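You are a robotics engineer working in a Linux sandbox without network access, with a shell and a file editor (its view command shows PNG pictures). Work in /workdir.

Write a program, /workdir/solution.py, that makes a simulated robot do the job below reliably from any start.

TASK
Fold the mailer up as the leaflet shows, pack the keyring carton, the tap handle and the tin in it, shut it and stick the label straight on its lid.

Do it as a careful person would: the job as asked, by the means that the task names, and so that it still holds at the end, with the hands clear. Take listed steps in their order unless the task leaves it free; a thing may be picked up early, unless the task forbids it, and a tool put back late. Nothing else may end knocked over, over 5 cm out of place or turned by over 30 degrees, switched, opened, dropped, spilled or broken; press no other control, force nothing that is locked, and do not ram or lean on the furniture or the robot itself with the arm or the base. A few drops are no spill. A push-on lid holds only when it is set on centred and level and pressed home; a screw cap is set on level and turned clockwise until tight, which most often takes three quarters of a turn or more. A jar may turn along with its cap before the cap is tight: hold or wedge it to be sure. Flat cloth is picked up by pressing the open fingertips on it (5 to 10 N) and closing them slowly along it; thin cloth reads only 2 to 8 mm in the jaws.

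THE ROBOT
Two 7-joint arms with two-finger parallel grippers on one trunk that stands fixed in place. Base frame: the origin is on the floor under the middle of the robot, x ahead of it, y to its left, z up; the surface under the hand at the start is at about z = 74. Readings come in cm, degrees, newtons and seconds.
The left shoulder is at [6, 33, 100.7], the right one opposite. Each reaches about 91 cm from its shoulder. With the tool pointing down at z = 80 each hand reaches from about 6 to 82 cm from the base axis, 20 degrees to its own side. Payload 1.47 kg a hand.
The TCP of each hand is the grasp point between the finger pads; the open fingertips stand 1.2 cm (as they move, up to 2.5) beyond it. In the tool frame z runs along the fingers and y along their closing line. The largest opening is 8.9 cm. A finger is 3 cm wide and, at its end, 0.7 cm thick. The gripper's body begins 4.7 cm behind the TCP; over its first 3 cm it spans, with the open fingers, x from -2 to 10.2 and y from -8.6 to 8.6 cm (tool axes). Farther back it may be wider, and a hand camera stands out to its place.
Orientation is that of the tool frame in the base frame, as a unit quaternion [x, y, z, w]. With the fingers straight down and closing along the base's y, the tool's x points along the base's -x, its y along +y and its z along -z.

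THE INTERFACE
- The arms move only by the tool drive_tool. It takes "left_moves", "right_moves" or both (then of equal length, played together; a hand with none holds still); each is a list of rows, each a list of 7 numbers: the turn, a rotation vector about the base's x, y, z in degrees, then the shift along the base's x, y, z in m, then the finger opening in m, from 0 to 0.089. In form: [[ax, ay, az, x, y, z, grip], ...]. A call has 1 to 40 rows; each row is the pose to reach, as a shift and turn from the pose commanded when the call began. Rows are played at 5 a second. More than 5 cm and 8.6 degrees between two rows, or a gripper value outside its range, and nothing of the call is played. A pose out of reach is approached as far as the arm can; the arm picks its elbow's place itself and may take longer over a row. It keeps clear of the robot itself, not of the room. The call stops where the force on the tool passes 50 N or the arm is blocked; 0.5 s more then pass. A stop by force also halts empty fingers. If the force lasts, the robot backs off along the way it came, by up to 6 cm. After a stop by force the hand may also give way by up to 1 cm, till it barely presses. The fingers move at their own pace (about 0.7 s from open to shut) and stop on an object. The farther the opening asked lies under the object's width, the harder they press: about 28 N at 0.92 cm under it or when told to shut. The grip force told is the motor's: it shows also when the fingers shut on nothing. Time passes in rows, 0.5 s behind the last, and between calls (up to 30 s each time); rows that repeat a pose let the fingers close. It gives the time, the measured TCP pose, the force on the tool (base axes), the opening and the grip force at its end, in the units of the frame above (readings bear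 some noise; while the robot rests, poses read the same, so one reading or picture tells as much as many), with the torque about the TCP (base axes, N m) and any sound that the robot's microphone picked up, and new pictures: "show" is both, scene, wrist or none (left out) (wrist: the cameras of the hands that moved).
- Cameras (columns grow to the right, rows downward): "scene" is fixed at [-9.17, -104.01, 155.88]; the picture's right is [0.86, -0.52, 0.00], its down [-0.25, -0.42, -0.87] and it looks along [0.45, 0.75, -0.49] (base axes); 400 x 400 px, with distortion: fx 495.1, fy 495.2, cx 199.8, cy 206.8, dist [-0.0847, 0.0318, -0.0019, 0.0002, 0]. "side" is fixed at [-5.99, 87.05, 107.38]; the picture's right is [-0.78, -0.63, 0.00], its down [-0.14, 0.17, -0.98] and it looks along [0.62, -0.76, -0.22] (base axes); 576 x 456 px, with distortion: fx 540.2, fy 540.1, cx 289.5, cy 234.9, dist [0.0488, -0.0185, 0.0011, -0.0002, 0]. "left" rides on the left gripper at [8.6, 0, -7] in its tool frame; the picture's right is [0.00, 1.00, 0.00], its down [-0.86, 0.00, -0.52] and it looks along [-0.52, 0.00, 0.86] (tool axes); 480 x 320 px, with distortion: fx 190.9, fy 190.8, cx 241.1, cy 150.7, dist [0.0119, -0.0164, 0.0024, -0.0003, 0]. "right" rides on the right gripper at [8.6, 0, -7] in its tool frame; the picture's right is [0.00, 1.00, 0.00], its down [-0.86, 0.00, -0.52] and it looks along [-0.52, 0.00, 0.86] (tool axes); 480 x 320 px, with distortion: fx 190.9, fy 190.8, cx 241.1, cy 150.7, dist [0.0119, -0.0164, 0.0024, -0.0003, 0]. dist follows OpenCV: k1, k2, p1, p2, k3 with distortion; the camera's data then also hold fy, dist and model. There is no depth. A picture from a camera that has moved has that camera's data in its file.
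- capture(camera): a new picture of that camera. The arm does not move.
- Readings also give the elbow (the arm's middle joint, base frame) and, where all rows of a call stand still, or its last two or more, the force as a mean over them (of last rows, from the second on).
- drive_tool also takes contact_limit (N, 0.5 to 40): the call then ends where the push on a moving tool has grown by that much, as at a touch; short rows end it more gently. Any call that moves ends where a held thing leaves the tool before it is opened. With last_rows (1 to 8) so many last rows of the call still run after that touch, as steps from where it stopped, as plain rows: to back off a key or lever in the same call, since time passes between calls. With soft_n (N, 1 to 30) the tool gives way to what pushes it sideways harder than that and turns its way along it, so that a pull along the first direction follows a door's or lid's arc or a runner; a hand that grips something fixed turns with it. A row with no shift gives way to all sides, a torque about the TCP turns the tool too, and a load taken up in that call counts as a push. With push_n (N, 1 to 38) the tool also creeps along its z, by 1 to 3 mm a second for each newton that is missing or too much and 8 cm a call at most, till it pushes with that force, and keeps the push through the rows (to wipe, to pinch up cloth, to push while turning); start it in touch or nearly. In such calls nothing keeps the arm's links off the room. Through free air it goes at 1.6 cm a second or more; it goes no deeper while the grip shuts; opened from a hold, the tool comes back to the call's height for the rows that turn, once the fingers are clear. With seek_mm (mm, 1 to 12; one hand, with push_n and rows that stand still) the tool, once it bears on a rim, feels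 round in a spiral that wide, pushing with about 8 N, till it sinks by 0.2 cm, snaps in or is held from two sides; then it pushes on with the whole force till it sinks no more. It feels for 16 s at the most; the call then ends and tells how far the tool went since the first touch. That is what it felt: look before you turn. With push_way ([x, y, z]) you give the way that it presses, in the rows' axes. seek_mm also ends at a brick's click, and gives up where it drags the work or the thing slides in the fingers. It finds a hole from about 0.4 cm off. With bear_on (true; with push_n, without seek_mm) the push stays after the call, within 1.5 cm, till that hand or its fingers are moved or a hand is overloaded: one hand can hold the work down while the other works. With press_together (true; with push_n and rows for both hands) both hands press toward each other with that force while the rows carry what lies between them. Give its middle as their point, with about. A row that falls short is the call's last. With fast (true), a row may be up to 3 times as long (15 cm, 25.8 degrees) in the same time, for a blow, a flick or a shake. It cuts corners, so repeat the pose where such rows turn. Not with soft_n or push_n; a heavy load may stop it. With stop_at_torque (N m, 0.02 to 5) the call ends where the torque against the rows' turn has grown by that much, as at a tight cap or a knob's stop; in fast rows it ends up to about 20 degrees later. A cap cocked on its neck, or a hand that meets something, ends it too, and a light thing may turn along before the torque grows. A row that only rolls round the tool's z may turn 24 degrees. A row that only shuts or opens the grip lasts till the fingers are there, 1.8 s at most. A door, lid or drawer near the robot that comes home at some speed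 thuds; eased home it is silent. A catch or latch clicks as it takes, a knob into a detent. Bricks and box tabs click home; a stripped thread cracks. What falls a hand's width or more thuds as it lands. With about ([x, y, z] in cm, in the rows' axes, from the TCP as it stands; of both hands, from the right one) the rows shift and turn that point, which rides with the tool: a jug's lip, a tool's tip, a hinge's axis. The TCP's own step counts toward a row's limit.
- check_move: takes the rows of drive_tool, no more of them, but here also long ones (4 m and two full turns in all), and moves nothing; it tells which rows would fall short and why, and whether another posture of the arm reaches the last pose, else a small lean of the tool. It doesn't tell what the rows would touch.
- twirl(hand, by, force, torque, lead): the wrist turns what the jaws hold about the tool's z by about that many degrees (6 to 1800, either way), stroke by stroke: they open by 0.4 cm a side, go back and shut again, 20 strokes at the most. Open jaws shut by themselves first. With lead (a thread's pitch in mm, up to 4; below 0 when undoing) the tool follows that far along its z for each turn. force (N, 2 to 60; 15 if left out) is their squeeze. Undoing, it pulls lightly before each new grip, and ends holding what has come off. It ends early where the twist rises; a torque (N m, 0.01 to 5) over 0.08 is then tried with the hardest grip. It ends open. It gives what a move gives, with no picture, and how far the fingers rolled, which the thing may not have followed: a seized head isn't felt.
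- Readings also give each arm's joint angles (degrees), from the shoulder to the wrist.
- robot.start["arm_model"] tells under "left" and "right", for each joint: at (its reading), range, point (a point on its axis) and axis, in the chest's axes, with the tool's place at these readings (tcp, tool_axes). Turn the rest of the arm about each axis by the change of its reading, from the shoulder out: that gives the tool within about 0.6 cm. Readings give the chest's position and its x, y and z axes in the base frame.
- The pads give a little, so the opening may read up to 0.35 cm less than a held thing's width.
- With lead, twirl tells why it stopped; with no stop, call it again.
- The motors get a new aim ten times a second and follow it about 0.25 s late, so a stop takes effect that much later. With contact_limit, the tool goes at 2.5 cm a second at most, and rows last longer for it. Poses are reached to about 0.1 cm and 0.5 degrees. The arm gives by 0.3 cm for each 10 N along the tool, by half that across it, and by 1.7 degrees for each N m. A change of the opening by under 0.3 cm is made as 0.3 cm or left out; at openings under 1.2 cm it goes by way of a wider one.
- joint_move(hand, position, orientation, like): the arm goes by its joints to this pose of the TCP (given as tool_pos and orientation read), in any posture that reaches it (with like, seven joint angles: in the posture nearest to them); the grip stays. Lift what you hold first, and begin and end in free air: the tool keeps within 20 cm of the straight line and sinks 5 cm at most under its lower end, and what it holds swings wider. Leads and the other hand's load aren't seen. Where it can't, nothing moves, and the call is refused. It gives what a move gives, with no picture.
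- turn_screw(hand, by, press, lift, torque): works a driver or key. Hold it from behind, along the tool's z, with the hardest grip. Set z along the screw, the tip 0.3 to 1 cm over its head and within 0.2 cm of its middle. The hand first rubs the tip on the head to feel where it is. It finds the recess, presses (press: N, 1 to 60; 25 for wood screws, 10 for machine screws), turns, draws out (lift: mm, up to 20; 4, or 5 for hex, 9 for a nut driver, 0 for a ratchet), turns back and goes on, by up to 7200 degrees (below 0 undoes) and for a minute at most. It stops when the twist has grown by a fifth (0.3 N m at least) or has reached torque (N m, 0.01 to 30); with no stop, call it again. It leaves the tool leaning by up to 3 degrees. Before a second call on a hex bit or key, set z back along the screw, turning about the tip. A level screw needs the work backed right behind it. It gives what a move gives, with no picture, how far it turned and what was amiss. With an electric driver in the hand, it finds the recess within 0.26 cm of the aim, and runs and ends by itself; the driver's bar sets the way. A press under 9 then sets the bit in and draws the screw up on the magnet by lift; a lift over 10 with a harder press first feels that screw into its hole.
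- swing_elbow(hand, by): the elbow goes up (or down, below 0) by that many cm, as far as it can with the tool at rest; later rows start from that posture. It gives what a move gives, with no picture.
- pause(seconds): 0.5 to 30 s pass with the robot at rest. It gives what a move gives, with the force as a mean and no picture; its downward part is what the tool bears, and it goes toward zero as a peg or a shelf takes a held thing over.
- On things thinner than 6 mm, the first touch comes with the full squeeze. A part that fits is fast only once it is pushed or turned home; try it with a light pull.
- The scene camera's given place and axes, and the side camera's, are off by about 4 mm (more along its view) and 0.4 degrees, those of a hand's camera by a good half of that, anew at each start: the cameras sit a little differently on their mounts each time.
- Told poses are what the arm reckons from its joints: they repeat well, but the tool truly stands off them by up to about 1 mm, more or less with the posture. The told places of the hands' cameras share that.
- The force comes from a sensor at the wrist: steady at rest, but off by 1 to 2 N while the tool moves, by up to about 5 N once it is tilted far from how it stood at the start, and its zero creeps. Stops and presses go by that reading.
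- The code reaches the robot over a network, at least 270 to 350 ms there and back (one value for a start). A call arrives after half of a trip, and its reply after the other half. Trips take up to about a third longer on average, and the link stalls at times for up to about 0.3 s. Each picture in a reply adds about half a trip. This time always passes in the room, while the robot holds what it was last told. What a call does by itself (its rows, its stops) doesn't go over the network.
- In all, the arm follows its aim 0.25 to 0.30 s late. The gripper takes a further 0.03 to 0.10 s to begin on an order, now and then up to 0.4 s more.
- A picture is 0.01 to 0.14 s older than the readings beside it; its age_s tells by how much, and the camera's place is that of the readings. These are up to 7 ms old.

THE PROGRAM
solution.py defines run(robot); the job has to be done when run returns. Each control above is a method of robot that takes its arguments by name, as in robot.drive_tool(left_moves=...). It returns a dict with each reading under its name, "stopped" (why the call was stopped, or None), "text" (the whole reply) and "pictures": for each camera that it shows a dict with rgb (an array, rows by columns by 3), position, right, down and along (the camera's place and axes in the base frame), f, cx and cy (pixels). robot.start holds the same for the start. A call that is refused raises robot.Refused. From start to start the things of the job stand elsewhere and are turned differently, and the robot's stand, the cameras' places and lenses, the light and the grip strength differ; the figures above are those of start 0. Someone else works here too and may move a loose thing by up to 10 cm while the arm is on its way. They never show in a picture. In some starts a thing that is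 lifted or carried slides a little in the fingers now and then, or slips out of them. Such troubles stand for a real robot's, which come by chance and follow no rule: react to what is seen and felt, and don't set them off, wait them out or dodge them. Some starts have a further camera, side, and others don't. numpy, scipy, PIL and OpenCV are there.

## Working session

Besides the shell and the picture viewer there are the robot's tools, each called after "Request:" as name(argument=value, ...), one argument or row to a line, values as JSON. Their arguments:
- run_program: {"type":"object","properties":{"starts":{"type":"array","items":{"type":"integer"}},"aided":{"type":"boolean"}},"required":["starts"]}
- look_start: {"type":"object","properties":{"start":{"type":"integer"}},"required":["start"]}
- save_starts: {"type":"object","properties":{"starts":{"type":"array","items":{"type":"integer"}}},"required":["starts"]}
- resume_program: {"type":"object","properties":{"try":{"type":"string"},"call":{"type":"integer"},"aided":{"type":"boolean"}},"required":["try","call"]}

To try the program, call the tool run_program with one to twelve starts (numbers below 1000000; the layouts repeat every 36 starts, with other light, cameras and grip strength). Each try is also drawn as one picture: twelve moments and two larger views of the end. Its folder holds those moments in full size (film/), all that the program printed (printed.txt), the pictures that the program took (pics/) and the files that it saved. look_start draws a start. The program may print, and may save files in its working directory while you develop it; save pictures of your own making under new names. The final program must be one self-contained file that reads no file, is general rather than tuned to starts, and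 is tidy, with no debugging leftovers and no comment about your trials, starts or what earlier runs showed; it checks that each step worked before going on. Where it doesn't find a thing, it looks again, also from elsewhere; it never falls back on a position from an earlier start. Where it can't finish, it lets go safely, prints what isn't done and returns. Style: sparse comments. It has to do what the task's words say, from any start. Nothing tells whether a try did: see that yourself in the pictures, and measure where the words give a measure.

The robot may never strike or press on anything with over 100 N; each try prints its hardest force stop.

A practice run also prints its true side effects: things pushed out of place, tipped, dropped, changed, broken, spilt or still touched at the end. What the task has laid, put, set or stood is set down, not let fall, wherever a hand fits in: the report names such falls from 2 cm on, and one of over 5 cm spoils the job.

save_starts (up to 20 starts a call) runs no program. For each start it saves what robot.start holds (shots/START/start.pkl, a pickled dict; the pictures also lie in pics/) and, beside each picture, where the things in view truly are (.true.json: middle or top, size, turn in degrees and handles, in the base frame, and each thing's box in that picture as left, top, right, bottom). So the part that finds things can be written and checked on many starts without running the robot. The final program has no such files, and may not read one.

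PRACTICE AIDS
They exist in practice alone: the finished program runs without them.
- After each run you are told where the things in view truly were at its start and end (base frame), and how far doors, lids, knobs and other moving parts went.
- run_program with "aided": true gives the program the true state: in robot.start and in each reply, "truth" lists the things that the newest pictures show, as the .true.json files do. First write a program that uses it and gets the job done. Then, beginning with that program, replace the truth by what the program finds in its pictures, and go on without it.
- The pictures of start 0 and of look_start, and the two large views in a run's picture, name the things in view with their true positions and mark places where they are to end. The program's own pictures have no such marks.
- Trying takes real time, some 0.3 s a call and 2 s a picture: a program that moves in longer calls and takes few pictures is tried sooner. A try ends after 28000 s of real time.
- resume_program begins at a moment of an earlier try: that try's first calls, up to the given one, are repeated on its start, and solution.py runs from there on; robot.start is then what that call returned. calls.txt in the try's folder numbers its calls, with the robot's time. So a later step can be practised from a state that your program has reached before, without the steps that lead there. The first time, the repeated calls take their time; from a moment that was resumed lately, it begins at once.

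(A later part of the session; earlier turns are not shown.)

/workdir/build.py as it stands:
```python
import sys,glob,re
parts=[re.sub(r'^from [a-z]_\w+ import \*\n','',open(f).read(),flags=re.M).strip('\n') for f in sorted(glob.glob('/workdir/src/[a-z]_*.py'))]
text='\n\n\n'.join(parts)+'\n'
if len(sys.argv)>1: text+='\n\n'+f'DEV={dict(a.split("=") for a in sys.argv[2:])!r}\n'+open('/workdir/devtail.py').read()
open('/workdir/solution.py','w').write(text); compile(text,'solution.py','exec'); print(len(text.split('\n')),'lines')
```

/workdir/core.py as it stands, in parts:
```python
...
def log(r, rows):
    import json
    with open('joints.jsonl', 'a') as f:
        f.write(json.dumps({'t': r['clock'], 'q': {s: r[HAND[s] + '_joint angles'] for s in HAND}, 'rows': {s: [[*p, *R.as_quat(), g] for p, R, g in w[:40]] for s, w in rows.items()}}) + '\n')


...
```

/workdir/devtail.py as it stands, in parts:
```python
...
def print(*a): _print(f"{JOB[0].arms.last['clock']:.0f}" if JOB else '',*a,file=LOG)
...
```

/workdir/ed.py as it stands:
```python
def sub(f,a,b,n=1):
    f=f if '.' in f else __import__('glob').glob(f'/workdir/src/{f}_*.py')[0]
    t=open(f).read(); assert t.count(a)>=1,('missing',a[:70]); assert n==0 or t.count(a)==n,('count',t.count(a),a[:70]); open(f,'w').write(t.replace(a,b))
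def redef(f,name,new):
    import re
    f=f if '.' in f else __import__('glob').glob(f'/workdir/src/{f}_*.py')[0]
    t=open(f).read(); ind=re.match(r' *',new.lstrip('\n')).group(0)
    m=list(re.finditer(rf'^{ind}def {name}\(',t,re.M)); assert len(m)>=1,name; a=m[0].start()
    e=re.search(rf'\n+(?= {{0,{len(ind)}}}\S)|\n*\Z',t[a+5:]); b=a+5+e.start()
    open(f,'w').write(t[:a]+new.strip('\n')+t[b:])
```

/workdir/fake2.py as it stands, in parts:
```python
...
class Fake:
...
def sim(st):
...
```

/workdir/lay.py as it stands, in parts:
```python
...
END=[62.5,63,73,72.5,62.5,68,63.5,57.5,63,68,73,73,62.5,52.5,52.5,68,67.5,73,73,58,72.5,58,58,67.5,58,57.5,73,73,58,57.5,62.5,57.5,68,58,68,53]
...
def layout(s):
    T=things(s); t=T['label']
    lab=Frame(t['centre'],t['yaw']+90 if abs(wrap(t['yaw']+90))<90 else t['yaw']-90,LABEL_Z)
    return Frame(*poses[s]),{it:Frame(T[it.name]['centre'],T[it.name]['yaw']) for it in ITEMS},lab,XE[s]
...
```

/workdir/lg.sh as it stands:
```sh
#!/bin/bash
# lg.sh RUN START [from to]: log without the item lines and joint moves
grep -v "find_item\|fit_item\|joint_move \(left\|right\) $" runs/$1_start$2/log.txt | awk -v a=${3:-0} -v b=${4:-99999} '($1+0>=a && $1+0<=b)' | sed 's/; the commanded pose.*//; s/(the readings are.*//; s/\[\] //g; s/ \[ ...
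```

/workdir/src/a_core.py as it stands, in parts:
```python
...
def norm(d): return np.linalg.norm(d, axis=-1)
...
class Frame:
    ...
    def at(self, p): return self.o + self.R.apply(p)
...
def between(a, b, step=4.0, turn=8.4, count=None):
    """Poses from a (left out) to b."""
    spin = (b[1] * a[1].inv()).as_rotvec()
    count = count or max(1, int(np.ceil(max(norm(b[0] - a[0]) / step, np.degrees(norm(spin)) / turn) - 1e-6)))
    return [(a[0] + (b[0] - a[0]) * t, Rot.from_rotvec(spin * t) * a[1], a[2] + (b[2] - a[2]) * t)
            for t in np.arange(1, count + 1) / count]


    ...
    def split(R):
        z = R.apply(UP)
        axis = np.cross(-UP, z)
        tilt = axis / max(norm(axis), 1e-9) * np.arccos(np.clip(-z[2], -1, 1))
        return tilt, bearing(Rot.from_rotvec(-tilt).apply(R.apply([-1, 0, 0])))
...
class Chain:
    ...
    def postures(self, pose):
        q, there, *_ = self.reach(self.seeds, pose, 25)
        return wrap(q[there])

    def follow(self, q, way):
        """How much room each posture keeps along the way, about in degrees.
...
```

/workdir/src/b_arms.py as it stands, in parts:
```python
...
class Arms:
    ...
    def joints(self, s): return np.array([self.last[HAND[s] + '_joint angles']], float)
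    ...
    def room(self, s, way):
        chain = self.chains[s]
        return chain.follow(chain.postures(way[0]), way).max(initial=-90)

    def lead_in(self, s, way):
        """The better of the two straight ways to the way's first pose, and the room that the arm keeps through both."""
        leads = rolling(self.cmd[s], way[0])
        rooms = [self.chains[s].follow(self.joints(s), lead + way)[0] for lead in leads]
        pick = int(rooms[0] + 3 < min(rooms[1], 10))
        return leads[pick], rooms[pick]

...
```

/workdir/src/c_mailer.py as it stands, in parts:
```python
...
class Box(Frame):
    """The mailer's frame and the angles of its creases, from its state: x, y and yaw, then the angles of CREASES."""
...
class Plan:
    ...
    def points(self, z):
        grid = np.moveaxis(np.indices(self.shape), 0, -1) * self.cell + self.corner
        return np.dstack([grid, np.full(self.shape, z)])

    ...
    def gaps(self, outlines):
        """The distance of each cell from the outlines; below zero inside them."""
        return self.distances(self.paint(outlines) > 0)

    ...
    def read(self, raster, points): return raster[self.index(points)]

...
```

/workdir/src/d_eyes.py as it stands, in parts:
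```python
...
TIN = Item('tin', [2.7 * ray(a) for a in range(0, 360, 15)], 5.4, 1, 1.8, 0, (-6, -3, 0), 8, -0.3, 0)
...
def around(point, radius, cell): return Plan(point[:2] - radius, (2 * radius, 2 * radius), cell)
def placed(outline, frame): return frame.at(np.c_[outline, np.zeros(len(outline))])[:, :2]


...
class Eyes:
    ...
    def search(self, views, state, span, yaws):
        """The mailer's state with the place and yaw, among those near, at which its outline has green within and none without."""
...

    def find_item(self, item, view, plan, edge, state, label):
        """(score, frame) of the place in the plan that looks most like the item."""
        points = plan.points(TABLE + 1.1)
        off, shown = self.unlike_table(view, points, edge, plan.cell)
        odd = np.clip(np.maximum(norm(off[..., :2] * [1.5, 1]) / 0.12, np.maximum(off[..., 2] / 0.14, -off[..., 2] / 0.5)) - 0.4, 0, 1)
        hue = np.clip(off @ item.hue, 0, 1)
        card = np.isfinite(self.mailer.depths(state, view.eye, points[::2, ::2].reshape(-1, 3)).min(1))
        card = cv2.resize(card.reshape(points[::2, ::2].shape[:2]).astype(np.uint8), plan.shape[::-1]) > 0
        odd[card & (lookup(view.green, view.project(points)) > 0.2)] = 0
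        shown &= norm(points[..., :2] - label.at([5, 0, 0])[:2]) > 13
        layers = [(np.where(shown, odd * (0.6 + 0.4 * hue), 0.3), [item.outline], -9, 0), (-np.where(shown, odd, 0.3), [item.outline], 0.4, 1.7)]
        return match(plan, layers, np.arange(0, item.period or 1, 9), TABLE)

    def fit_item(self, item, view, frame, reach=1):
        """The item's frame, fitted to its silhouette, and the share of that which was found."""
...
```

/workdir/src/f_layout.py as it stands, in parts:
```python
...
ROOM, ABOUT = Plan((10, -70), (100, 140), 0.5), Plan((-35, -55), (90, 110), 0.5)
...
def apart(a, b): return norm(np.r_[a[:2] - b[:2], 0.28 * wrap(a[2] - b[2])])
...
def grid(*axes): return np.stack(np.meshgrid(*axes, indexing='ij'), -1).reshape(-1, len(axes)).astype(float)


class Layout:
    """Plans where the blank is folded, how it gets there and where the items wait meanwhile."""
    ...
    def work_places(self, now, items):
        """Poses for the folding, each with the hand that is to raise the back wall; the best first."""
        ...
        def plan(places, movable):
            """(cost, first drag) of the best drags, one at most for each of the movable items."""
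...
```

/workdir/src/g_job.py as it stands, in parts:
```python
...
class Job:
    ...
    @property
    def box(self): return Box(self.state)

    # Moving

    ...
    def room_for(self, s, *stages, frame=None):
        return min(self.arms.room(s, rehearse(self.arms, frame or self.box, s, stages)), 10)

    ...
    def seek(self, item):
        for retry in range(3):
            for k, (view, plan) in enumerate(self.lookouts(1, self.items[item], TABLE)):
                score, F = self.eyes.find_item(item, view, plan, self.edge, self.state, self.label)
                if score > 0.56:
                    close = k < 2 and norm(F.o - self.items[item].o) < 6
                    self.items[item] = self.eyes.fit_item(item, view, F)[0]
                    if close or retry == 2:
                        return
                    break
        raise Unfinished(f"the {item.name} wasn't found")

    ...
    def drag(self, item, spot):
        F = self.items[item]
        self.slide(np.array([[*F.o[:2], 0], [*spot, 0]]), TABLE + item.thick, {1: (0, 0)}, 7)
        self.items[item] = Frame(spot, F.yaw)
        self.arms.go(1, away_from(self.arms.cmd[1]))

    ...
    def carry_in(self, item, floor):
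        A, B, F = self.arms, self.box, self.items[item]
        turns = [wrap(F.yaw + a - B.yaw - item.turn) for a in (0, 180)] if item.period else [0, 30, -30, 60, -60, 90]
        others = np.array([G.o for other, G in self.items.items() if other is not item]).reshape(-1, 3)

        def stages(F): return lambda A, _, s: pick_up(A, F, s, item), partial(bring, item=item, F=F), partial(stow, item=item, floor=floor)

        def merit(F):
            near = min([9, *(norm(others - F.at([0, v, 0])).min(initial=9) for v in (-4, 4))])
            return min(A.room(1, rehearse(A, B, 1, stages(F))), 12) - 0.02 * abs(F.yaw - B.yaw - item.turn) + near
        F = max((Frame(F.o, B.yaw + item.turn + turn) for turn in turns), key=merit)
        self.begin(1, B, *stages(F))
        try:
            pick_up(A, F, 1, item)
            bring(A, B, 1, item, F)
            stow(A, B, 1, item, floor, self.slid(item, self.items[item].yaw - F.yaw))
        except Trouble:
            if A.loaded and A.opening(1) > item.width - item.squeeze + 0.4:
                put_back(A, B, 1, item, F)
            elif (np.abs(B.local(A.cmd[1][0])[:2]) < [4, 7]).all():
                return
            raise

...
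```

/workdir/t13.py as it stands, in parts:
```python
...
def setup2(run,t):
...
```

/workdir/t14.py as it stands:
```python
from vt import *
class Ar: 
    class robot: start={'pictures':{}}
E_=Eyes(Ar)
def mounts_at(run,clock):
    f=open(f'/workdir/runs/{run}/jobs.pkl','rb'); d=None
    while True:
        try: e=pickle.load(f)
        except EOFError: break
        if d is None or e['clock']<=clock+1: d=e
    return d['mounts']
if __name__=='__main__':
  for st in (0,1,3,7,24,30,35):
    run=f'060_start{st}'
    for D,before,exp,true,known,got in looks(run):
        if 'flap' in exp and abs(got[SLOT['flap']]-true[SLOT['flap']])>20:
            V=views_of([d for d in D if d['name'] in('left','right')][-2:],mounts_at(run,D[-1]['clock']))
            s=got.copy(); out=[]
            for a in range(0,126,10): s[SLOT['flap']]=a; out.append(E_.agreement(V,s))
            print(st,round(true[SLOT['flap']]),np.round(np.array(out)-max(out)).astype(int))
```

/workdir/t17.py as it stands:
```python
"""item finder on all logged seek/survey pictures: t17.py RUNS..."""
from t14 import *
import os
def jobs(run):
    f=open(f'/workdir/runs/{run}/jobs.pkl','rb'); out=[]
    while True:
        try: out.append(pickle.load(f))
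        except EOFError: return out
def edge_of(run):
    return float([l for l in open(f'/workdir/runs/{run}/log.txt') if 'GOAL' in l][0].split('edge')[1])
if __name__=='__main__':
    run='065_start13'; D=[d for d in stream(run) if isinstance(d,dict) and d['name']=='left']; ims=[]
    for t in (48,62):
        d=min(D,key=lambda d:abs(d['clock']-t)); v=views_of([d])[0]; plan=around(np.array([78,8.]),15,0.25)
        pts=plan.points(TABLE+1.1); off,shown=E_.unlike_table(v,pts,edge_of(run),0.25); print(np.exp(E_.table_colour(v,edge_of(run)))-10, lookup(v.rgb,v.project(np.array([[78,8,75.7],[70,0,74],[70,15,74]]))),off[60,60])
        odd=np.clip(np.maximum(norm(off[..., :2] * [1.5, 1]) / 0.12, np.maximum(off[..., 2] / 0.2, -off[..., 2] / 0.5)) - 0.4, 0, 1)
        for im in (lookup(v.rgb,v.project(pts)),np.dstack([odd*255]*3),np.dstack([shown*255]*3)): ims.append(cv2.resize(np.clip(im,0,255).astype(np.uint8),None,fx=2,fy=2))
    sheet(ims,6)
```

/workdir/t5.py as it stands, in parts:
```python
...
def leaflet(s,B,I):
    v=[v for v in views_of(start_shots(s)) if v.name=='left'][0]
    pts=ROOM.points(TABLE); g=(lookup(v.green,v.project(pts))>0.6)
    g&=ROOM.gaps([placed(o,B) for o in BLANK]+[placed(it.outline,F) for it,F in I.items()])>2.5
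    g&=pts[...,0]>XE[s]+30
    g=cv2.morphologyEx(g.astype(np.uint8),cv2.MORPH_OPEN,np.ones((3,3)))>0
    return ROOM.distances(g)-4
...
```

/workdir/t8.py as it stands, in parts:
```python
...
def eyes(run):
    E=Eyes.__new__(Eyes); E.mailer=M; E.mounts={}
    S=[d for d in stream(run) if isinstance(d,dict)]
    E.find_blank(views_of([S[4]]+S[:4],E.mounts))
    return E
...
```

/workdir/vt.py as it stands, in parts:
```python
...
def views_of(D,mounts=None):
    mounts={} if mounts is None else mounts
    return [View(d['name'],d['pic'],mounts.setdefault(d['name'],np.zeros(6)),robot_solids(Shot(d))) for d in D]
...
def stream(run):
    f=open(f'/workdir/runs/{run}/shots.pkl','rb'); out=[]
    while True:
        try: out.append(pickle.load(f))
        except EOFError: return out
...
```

View /tmp/m.png

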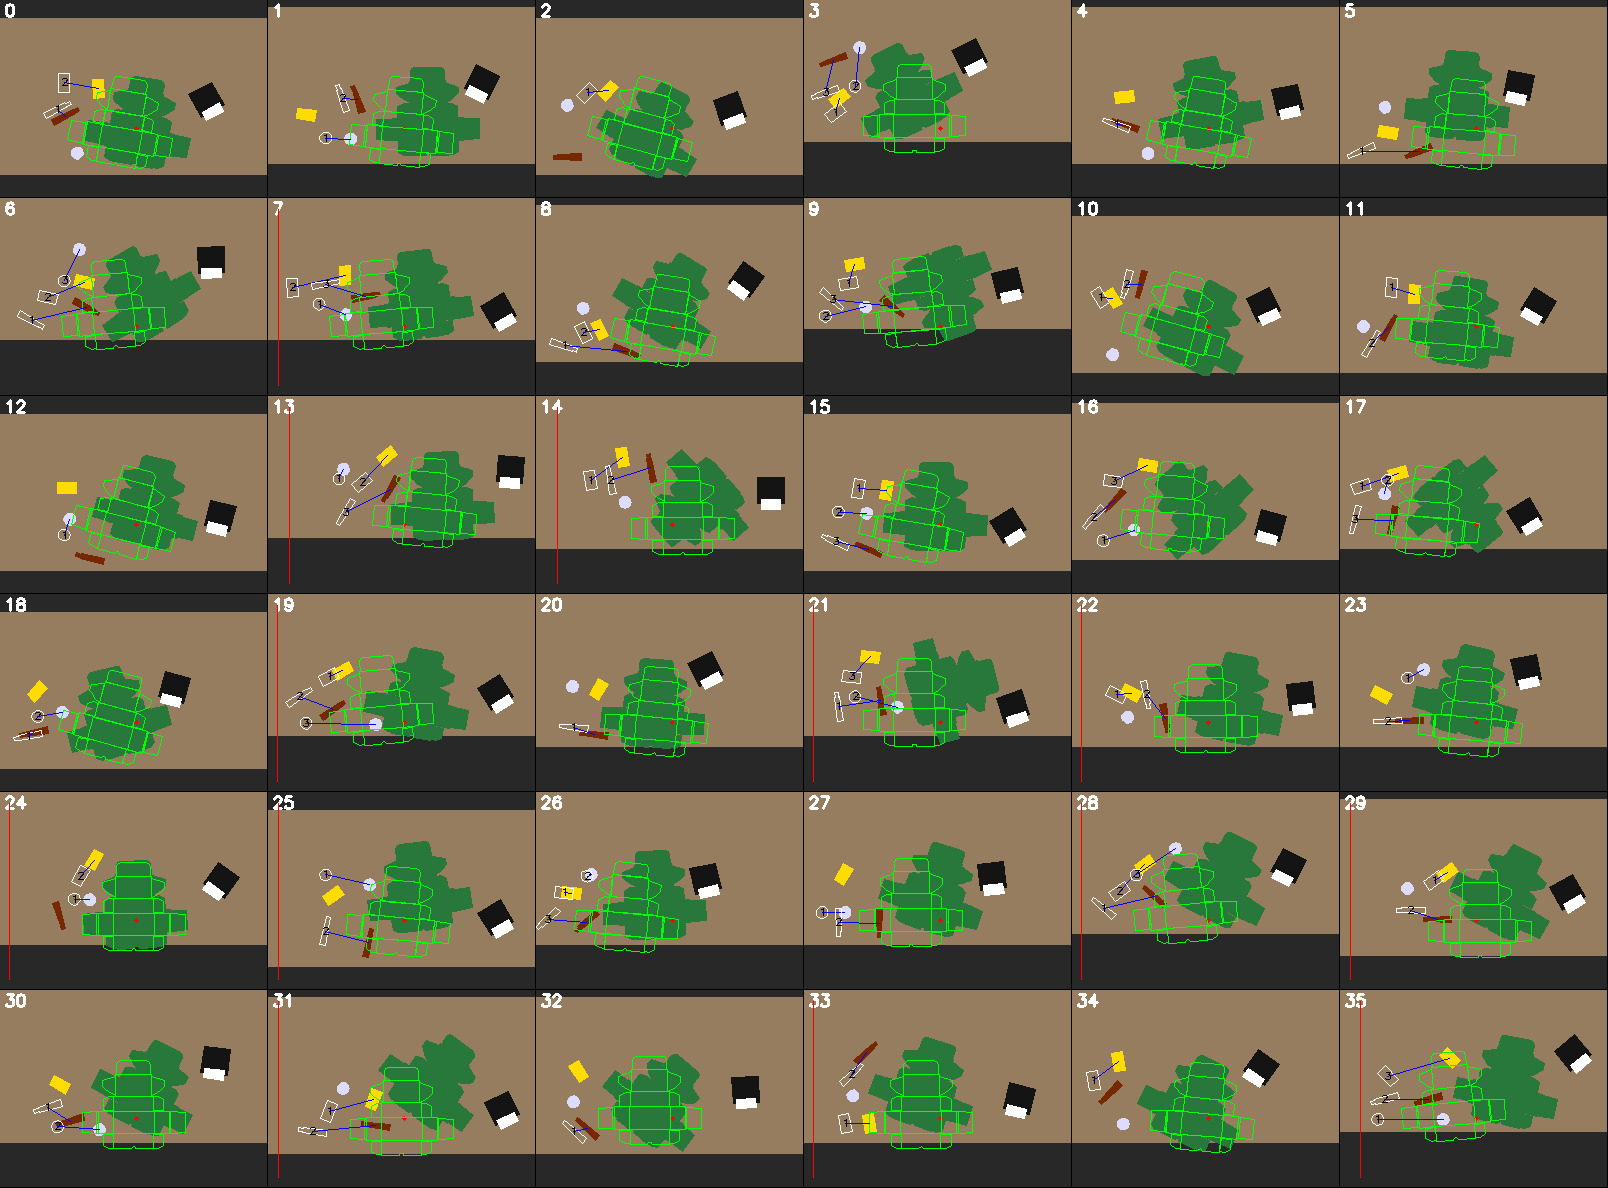

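```bash
cd /workdir; cat > /tmp/a.py <<'E'
from fake2 import *
for st in (12,15):
    B,I,L,xe=layout(st); R=Fake(st); j=Job(R); Y=Layout(j.arms,xe,END[st],L,t5.leaflet(st,B,I))
    j.state=np.r_[B.o[:2],B.yaw,np.zeros(16)]; j.items=I=dict(I); j.label=L
    for c in j.arms.chains.values(): c.feeder=L.at([4.5,0,0])[:2]
    tried=[]
    for cost,pose,lead in Y.work_places(j.state[:3],I):
        if len(tried)<16 and all(apart(pose,o)>2 or lead!=s for o,s in tried):
            tried.append((pose,lead)); Bx=Box(np.r_[pose+[0.7,0,0],np.zeros(16)])
            print(st,round(cost,1),pose,lead,[round(j.room_for(s,g,frame=Bx)) for s,g in ((lead, lift_back), (lead, lift_front), (-1, hold_side), (-1, fold_back_ear), (1, fold_back_ear), (1, fold_wing))])
E
python3 /tmp/a.py; grep -h GOAL runs/065_start12/log.txt runs/065_start15/log.txt
```

```text
12 3.3 [ 45.   6. -15.] -1 [10, 10, 10, 2, 10, 10]
12 4.2 [ 45.   3. -15.] -1 [10, 10, 10, 2, 10, 10]
12 4.3 [ 43.   6. -10.] 1 [10, 10, 10, 4, 10, 10]
12 4.3 [ 43.    4.5 -15. ] -1 [10, 10, 10, -2, 10, 10]
12 4.3 [ 43.    7.5 -15. ] 1 [10, 10, 10, -1, 10, 10]
12 4.5 [ 43.    4.5 -15. ] 1 [10, 10, 10, -2, 10, 10]
12 4.6 [ 46.    4.5 -20. ] -1 [10, 10, 9, -2, 10, 10]
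12 4.8 [ 43.   6. -10.] -1 [10, 10, 10, 4, 10, 10]
12 5.0 [42.   7.5 -5. ] 1 [10, 10, 10, 6, 5, 6]
12 5.1 [ 48.    4.5 -25. ] -1 [10, 10, 6, 0, -90, -90]
12 5.2 [ 43.    7.5 -15. ] -1 [10, 10, 10, -1, 10, 10]
12 5.3 [ 42.   3. -10.] 1 [10, 10, 10, 3, 10, 9]
12 5.4 [ 43.   9. -20.] 1 [9, 10, 5, 3, 10, 10]
12 5.4 [43.   7.5  5. ] 1 [10, 10, 10, 10, 3, 7]
12 5.5 [42.  9.  0.] 1 [10, 10, 10, 9, 4, 6]
12 5.5 [ 46.    7.5 -20. ] -1 [10, 10, 8, 2, 10, 10]
15 5.8 [ 45.   13.5 -15. ] 1 [9, 10, 10, 2, 10, 10]
15 5.9 [ 45.   10.5 -15. ] -1 [10, 10, 10, 2, 10, 10]
15 5.9 [ 45.   13.5 -20. ] -1 [10, 10, 3, 2, 10, 10]
15 6.0 [ 43.  12. -15.] 1 [10, 10, 9, 2, 10, 10]
15 6.3 [ 43.   13.5 -10. ] 1 [10, 10, 10, 4, 10, 7]
15 6.6 [ 43.  15. -15.] 1 [10, 10, 7, 2, 10, 10]
15 6.7 [ 47.   10.5 -20. ] -1 [10, 10, 9, 1, 4, 10]
15 6.7 [ 45.  15. -20.] 1 [7, 10, 5, 3, 10, 10]
15 6.7 [ 43.   13.5 -20. ] 1 [9, 10, 2, 3, 10, 10]
15 6.8 [ 45.   10.5 -15. ] 1 [10, 10, 10, 2, 10, 10]
15 6.9 [ 43.  12. -15.] -1 [10, 10, 9, 2, 10, 10]
15 7.4 [ 45.  15. -25.] -1 [10, 10, 1, 4, -90, -4]
15 7.4 [ 47.  12. -25.] -1 [10, 10, 4, 4, -90, -90]
15 7.5 [ 43.   16.5 -20. ] 1 [8, 10, 5, 4, 10, 10]
15 7.5 [ 43.  15. -15.] -1 [10, 10, 7, 2, 10, 10]
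15 7.8 [ 44.   16.5 -20. ] -1 [10, 10, 5, 4, 10, 10]
12 GOAL [45.0, 6.0, -15.0] -1 edge 26.25
11 GOAL [45.0, 12.0, -15.0] 1 edge 26.0
```

```bash
cd /workdir; python3 - <<'E'
from ed import *
sub('d',"def find_item(self, item, view, plan, edge, state, label):","def find_item(self, item, view, plan, edge, state, label, others=()):")
sub('d',"shown &= norm(points[..., :2] - label.at([5, 0, 0])[:2]) > 13","shown &= (norm(points[..., :2] - label.at([5, 0, 0])[:2]) > 13) & (plan.gaps(others) > 0.5)")
sub('g',"self.eyes.find_item(item, view, plan, self.edge, self.state, self.label)","self.eyes.find_item(item, view, plan, self.edge, self.state, self.label, self.others(item))")
sub('g',"""    def box(self): return Box(self.state)
""","""    def box(self): return Box(self.state)
    def others(self, item): return [placed(other.outline, F) for other, F in self.items.items() if other is not item]
""")
sub('g',"""        others = np.array([G.o for other, G in self.items.items() if other is not item]).reshape(-1, 3)
""","""        gaps, fingers = ROOM.gaps(self.others(item)), grid((-1.5, 0, 1.5), np.outer((1, -1), item.width / 2 + np.array([0.5, 1.8])).ravel())
""")
sub('g',"""            near = min([9, *(norm(others - F.at([0, v, 0])).min(initial=9) for v in (-4, 4))])
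""","""            near = np.interp(ROOM.read(gaps, placed(fingers, F)).min(), (-1, 0.8, 3), (0, 12, 14))
""")
E
cat > /tmp/a.py <<'E'
from t14 import *
from t13 import setup2
R,j=setup2('068_start9',905)
for d in stream('068_start9'):
    if isinstance(d,dict) and 908<d['clock']<925 and d['name']=='left':
        v=views_of([d],mounts_at('068_start9',905))[0]; plan=around(np.array([54,50.]),15,0.25)
        for o in ((),j.others(TIN)):
            s,F=E_.find_item(TIN,v,plan,j.edge,j.state,j.label,o); print(round(d['clock']),round(s,2),F.o,end=' | ')
        G,f=E_.fit_item(TIN,v,F); print(G.o,f,d['truth'].get('tin',{}).get('centre'))
E
python3 /tmp/a.py; cat t18.py | head -40
```

```text
910 0.45 [49.8 55.8 74. ] | 910 0.62 [49.8 55.8 74. ] | [50.  55.3 74. ] 0.35714285714285715 [49.8, 55.3, 74.9]
913 0.55 [49.8 55.8 74. ] | 913 0.72 [50.  55.5 74. ] | [49.8 55.4 74. ] 0.6666666666666666 [49.8, 55.3, 74.9]
916 0.53 [49.8 55.8 74. ] | 916 0.64 [49.8 55.8 74. ] | [49.9 55.1 74. ] 0.5 [49.8, 55.3, 74.9]
919 0.49 [49.8 56.  74. ] | 919 0.67 [49.8 55.8 74. ] | [49.9 55.1 74. ] 0.5 [49.8, 55.3, 74.9]
921 0.53 [49.8 55.8 74. ] | 921 0.7 [49.8 55.8 74. ] | [49.9 55.4 74. ] 0.5416666666666666 [49.8, 55.3, 74.9]
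923 0.5 [49.8 55.8 74. ] | 923 0.67 [49.8 55.5 74. ] | [49.9 55.1 74. ] 0.6041666666666666 [49.8, 55.3, 74.9]
"""bench of find_item: true score and best false score"""
from t17 import *
import lay
def cases():
    out=[]
    for run in sorted(os.path.basename(p) for p in glob.glob('/workdir/runs/06[05]_start*')):
        try: edge=edge_of(run)
        except Exception: continue
        D=[d for d in stream(run) if isinstance(d,dict) and d['name'] in ('left','right')]
        S=[d for d in D if 'survey' in d['tag']]; L=[d for d in D if 'lookouts' in d['tag'] and d['name']=='left']
        st=next(d['state'] for d in D if d['state'] is not None)
        for d in [S[0],S[2]]+L[:8]:
            out.append((run,edge,d,st if d['state'] is None else d['state']))
    return out
if not os.path.exists('/tmp/cases.pkl'): pickle.dump(cases(),open('/tmp/cases.pkl','wb'))
C=pickle.load(open('/tmp/cases.pkl','rb'))
def one(c):
    run,edge,d,st=c; v=views_of([d])[0]; out=[]
    for item in ITEMS:
        t=d['truth'].get(item.name)
        if not t: continue
        p=np.array(t['centre'])
        if norm(p[:2]-st[:2])<11 or not v.shows(p+np.array([[3,3,0],[-3,3,0],[3,-3,0],[-3,-3,0]])).all(): continue
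        far='survey' in d['tag']
        plan=Plan((edge,-65),(55,130),0.4) if far else around(p,15,0.25)
        if not far and norm(v.eye[:2]-p[:2])>22: continue
        sc,F=E_.find_item(item,v,plan,edge,st,Frame((50,-90),0)); ok=norm(F.o[:2]-p[:2])<1.6
        G,found=E_.fit_item(item,v,F)
        out.append((item.name,far,ok,sc,found,run,int(d['clock']),norm(G.o[:2]-p[:2]),abs(wrap(G.yaw-t['yaw'],item.period or 1))))
    return out
if __name__=='__main__':
    from multiprocessing import Pool
    cv2.setNumThreads(1)
    R=sum(Pool(2).map(one,C),[])
    for item in ITEMS:
        for far in (1,0):
            r=[x for x in R if x[0]==item.name and x[1]==far]; g=[x for x in r if x[2]]
            print(item.name,'far' if far else 'near',len(r),'score',np.percentile([x[3] for x in g],[0,5,25,50]),'found',np.percentile([x[4] for x in g],[0,5,50]),'err',np.percentile([x[7] for x in g],[50,100]),np.percentile([x[8] for x in g],[50,100]),'wrong',[(x[5][2:],x[6],round(x[3],2)) for x in r if not x[2]])
```

```bash
cd /workdir; W=150 ./lg.sh 068 17 100 470 | grep -v Trouble
```

```text
100   slide L 0,0,0 1,-1,5 1,-1,8 2,-1,6 0,0,0
104 DRAG keyring carton [40.0, 54.0]
138   slide L 0,0,0 2,-5,14 1,-7,21
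142   slide R 0,0,0 7,-1,15 12,-1,24
142   STOP stopped in row 15 (right hand):  at 50 N  [-0.0, 2.0, 3.0] [-2.0, -1.0, 2.0] [37, 23, 0, 136, -25, -2, 22]
148   slide L -1,-1,3/1,-1,3
156 BLANK [53.7, 11.5, 219.5] err [0.2, 0.1, -0.5]
181   slide L 0,0,0 1,-7,20 1,-7,20
185   slide R 0,0,-1 9,1,19 9,1,22
185   STOP stopped in row 18 (right hand):  at 50 N  [0.0, -0.0, 0.0] [-1.0, -0.0, 1.0] [27, 30, 9, 123, -25, 4, 18]
191   slide L 0,0,0/1,-0,2
199 BLANK [52.2, 16.2, 248.3] err [0.2, 0.1, 0.0]
222   slide L 0,0,0 -1,-6,20 -1,-6,20
232   slide R 0,0,0 8,-1,20 9,-2,22
234   slide L -6,7,21/9,-3,22 0,0,0
236   slide R 0,1,0
244 BLANK [48.5, 21.5, 291.4] err [0.1, 0.1, 0.1]
244 DRAG keyring carton [41.5, 55.5]
278   slide L -1,0,0 -5,-3,18 -6,-4,22
282   slide R 0,0,0 3,-5,16 4,-8,21
282   STOP stopped in row 14 (left hand):  at 50 N  [-0.0, -1.0, 1.0] [1.0, 0.0, 1.0] [-75, 53, 75, 136, -88, 43, 56]
288   slide L 1,0,1/0,1,2
296 BLANK [48.2, 23.0, 306.9] err [0.2, 0.1, -0.1]
296 DRAG keyring carton [62.5, 55.5]
326   slide L 0,0,0 -6,-4,21 -6,-3,21
330   slide R 0,0,0 3,-6,18 4,-9,23
330   STOP stopped in row 17 (left hand):  at 50 N  [0.0, 0.0, -0.0] [1.0, 0.0, -1.0] [-76, 36, 67, 141, -79, 27, 54]
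336   slide L 0,0,0/0,1,0
344 BLANK [47.3, 24.5, 332.8] err [0.2, 0.1, -0.2]
370   slide L 0,0,0 -6,-2,21 -7,-2,23
374   slide R 0,0,0 0,-7,14 1,-8,22
374   STOP stopped in row 12 (right hand):  at 50 N  [-0.0, 1.0, 3.0] [-0.0, -2.0, 2.0] [8, 49, 40, 103, -72, 22, 48]
379   slide L -1,1,3/1,-2,3
388 BLANK [46.6, 24.5, 347.9] err [0.1, 0.0, -0.1]
412   slide L 0,0,0 -10,1,26 -6,0,21
419   slide R 0,-1,0 -2,-7,16 -2,-8,21
421   slide L 8,7,23/-7,-5,21 0,0,0
423   slide R 0,1,0
432 BLANK [46.1, 24.2, 354.8] err [0.1, 0.1, 0.0]
440 BLANK [45.8, 24.1, 354.9] err [-0.2, -0.0, 0.1]
453   hold_base R 0,0,0 -1,-2,10 -3,-7,22
453 LOOK @45.9,24.4,355 q0.93
```

```bash
cd /workdir; cat > t21.py <<'E'
import re,glob,sys,math
for f in sorted(glob.glob(f'runs/{sys.argv[1]}_start*/log.txt')):
    last={}; out=[]
    for l in open(f):
        t=l.split()[0] if l.strip() else ''
        if ' slide ' in l and '/' in l: last.pop('box',None)
        m=re.search(r'LOOK @([-\d.]+),([-\d.]+)',l) or re.search(r'BLANK \[([-\d.]+), ([-\d.]+)',l); n='box'
        if not m:
            m=re.search(r'fit_item .*? @([-\d.]+),([-\d.]+)',l)
            if m: n=re.search(r'fit_item (.*?) @',l).group(1)
            if m and 'pick_up' in prev: m=None; last.pop(n,None)
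        if not m and t.isdigit() and int(t)<20:
            k=re.search(r'find_item (.*?) (0\.[789]\d) @([-\d.]+),([-\d.]+)',l)
            if k: last.setdefault(k.group(1),(float(k.group(3)),float(k.group(4))))
        d=re.search(r'DRAG (.*) \[([-\d.]+), ([-\d.]+)',l)
        if d: drag=(d.group(1),float(d.group(2)),float(d.group(3)))
        if ' slide L' in l and '/' not in l and l.count(',')>=10 and 'drag' in dir(): last[drag[0]]=drag[1:]
        if m:
            p=float(m.group(1)),float(m.group(2))
            if n in last and math.dist(p,last[n])>2.5: out.append(f'{t}s {n} {math.dist(p,last[n]):.0f}')
            last[n]=p
        prev=l
    print(f.split('/')[1],*out,sep=' | ')
E
python3 t21.py '06[0-8]' | grep "|"
```

```text
060_start0 | 37s tap handle 8 | 62s keyring carton 18 | 135s box 5 | 170s box 3
060_start1 | 36s tin 5 | 78s box 9
060_start14 | 39s keyring carton 6 | 60s keyring carton 7 | 83s tap handle 14 | 127s tin 7 | 286s box 3 | 332s box 6 | 374s box 6 | 416s box 3
060_start16 | 39s tin 14 | 66s keyring carton 28 | 112s box 19
060_start17 | 42s tin 3 | 65s tap handle 14 | 105s box 8 | 145s box 5 | 432s box 3 | 827s box 3
060_start21 | 38s keyring carton 11 | 60s tap handle 10 | 85s tap handle 7 | 109s tin 18 | 147s box 5 | 188s box 11 | 227s box 3
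060_start24 | 38s tin 7 | 61s keyring carton 8 | 598s tin 6
060_start3 | 43s tap handle 15 | 67s tin 27 | 107s box 12 | 589s keyring carton 8
060_start30 | 38s tap handle 9 | 63s tin 18 | 102s box 10 | 658s tap handle 8
060_start35 | 35s tap handle 6 | 56s tin 13 | 77s keyring carton 7 | 99s keyring carton 17 | 141s box 11 | 1025s box 3
060_start7 | 46s tin 11 | 74s tap handle 31 | 117s box 7 | 157s box 10
060_start9 | 39s keyring carton 12 | 68s tin 17 | 94s tap handle 22 | 176s box 9 | 262s box 8 | 308s box 5 | 352s box 6
061_start0 | 983s box 3
062_start0 | 994s box 3
065_start10 | 40s tap handle 8
065_start12 | 833s keyring carton 6 | 906s tin 15
065_start18 | 36s tin 8
065_start6 | 756s tap handle 11
065_start8 | 646s tin 8
068_start13 | 832s tap handle 5
068_start16 | 111s keyring carton 9
068_start17 | 249s keyring carton 3 | 301s keyring carton 4 | 999s tap handle 7
068_start23 | 802s tap handle 8
068_start26 | 52s tap handle 6
```

```bash
cd /workdir; (python3 fake2.py 26 35 & python3 fake2.py 9 14; wait) 2>&1 | cut -c1-300; python3 build.py dev look=0 items=0 pics=1
```

```text
26 T909 jm15 cpu29 [45,21,-5]1r7 S S (30, 0) {}
9 T993 jm11 cpu31 [50,12,5]1r10 S S S S (30, 0) {}
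35 T956 jm20 cpu25 [49,10,5]1r10 S S (88, 40) (88, 0) {}
14 T937 jm18 cpu24 [45,-4,0]-1r10 S S S (15, 0) {'fold_wingR': (-26, 'j5'), 'finishR': (-5, 'j7'), 'change_postureR': (-5, 'j7')}
2001 lines
```

```bash
cd /workdir; cat > /tmp/a.py <<'E'
from fake2 import *
for st in (14,13):
    B,I,L,xe=layout(st); R=Fake(st); j=Job(R); Y=Layout(j.arms,xe,END[st],L,t5.leaflet(st,B,I))
    j.state=np.r_[B.o[:2],B.yaw,np.zeros(16)]; j.items=I=dict(I); j.label=L
    for c in j.arms.chains.values(): c.feeder=L.at([4.5,0,0])[:2]
    tried=[]
    for cost,pose,lead in Y.work_places(j.state[:3],I):
        if len(tried)<10 and all(apart(pose,o)>2 or lead!=s for o,s in tried):
            tried.append((pose,lead)); Bx=Box(np.r_[pose+[0.7,0,0],np.zeros(16)])
            print(st,round(cost,1),pose,lead,[round(j.room_for(s,g,frame=Bx)) for s,g in ((lead, lift_back), (lead, lift_front), (-1, hold_side), (-1, fold_back_ear), (1, fold_back_ear), (1, fold_wing),(-1,fold_wing))])
E
python3 /tmp/a.py
```

```text
14 1.9 [45.  -4.5  0. ] -1 [10, 10, 10, 10, 10, 10, 10]
14 2.9 [45.   1.5  0. ] 1 [10, 10, 10, 10, 10, 10, 10]
14 3.0 [45.   4.5  0. ] 1 [10, 10, 10, 10, 10, 10, 10]
14 3.0 [45.  -1.5  0. ] -1 [10, 10, 10, 10, 10, 10, 10]
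14 3.2 [45.   7.5  0. ] 1 [10, 10, 10, 10, 10, 8, 10]
14 3.3 [45. -6. -5.] -1 [10, 10, 10, 10, 10, 10, 8]
14 3.3 [46.  3.  5.] 1 [10, 10, 10, 10, 10, 10, 10]
14 3.3 [46.  0.  5.] 1 [10, 10, 10, 10, 10, 10, 10]
14 3.3 [46.  0. -5.] -1 [10, 10, 10, 10, 10, 10, 10]
14 3.4 [45.  3. -5.] -1 [10, 10, 10, 10, 10, 10, 10]
13 5.3 [49. -9. -5.] -1 [10, 10, 10, 10, 10, 10, 10]
13 5.9 [49.  10.5  5. ] 1 [10, 10, 10, 10, 10, 10, 10]
13 5.9 [49. -6. -5.] -1 [9, 10, 10, 10, 10, 10, 10]
13 6.0 [48. 12.  0.] 1 [10, 10, 10, 10, 10, 10, 10]
13 6.1 [49.  6.  5.] 1 [9, 10, 10, 10, 10, 10, 10]
13 6.2 [48.  -7.5  0. ] -1 [10, 10, 10, 10, 10, 10, 10]
13 6.2 [ 50.   -7.5 -10. ] -1 [10, 10, 10, 10, 10, 10, 10]
13 6.3 [49.  13.5  5. ] 1 [10, 10, 10, 10, 10, 10, 10]
13 6.3 [48.   7.5  0. ] 1 [10, 10, 10, 10, 10, 10, 10]
13 6.5 [48. 15.  0.] 1 [10, 10, 10, 10, 10, 10, 10]
```

```bash
cd /workdir; cat > /tmp/a.py <<'E'
from fake2 import *
import b_arms
np.set_printoptions(precision=0,suppress=True,linewidth=170)
P=Arms.prepare
def prep(self,s,way,park):
    r0=self.lead_in(s,way)[1]; q0=self.joints(s)[0]; P(self,s,way,park); r=self.chains[s].follow(self.joints(s),way)[0]
    if r<3:
        ch=self.chains[s]; there=(park,*way[0][1:]); post=ch.postures(there); rooms=ch.follow(post,between(there,way[0])+way)
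        print('LR'[s<0],[f.name for f in __import__('traceback').extract_stack()[-8:-1]],round(r0),round(r),q0,self.joints(s)[0],'park',park,'way0',way[0][0],np.sort(rooms)[-5:],'free',self.room(s,way))
Arms.prepare=prep
sim(14)
E
python3 /tmp/a.py
```

```text
14 T937 jm18 cpu25 [45,-4,0]-1r10 S S S (15, 0) {'fold_wingR': (-26, 'j5'), 'finishR': (-5, 'j7'), 'change_postureR': (-5, 'j7')}
```

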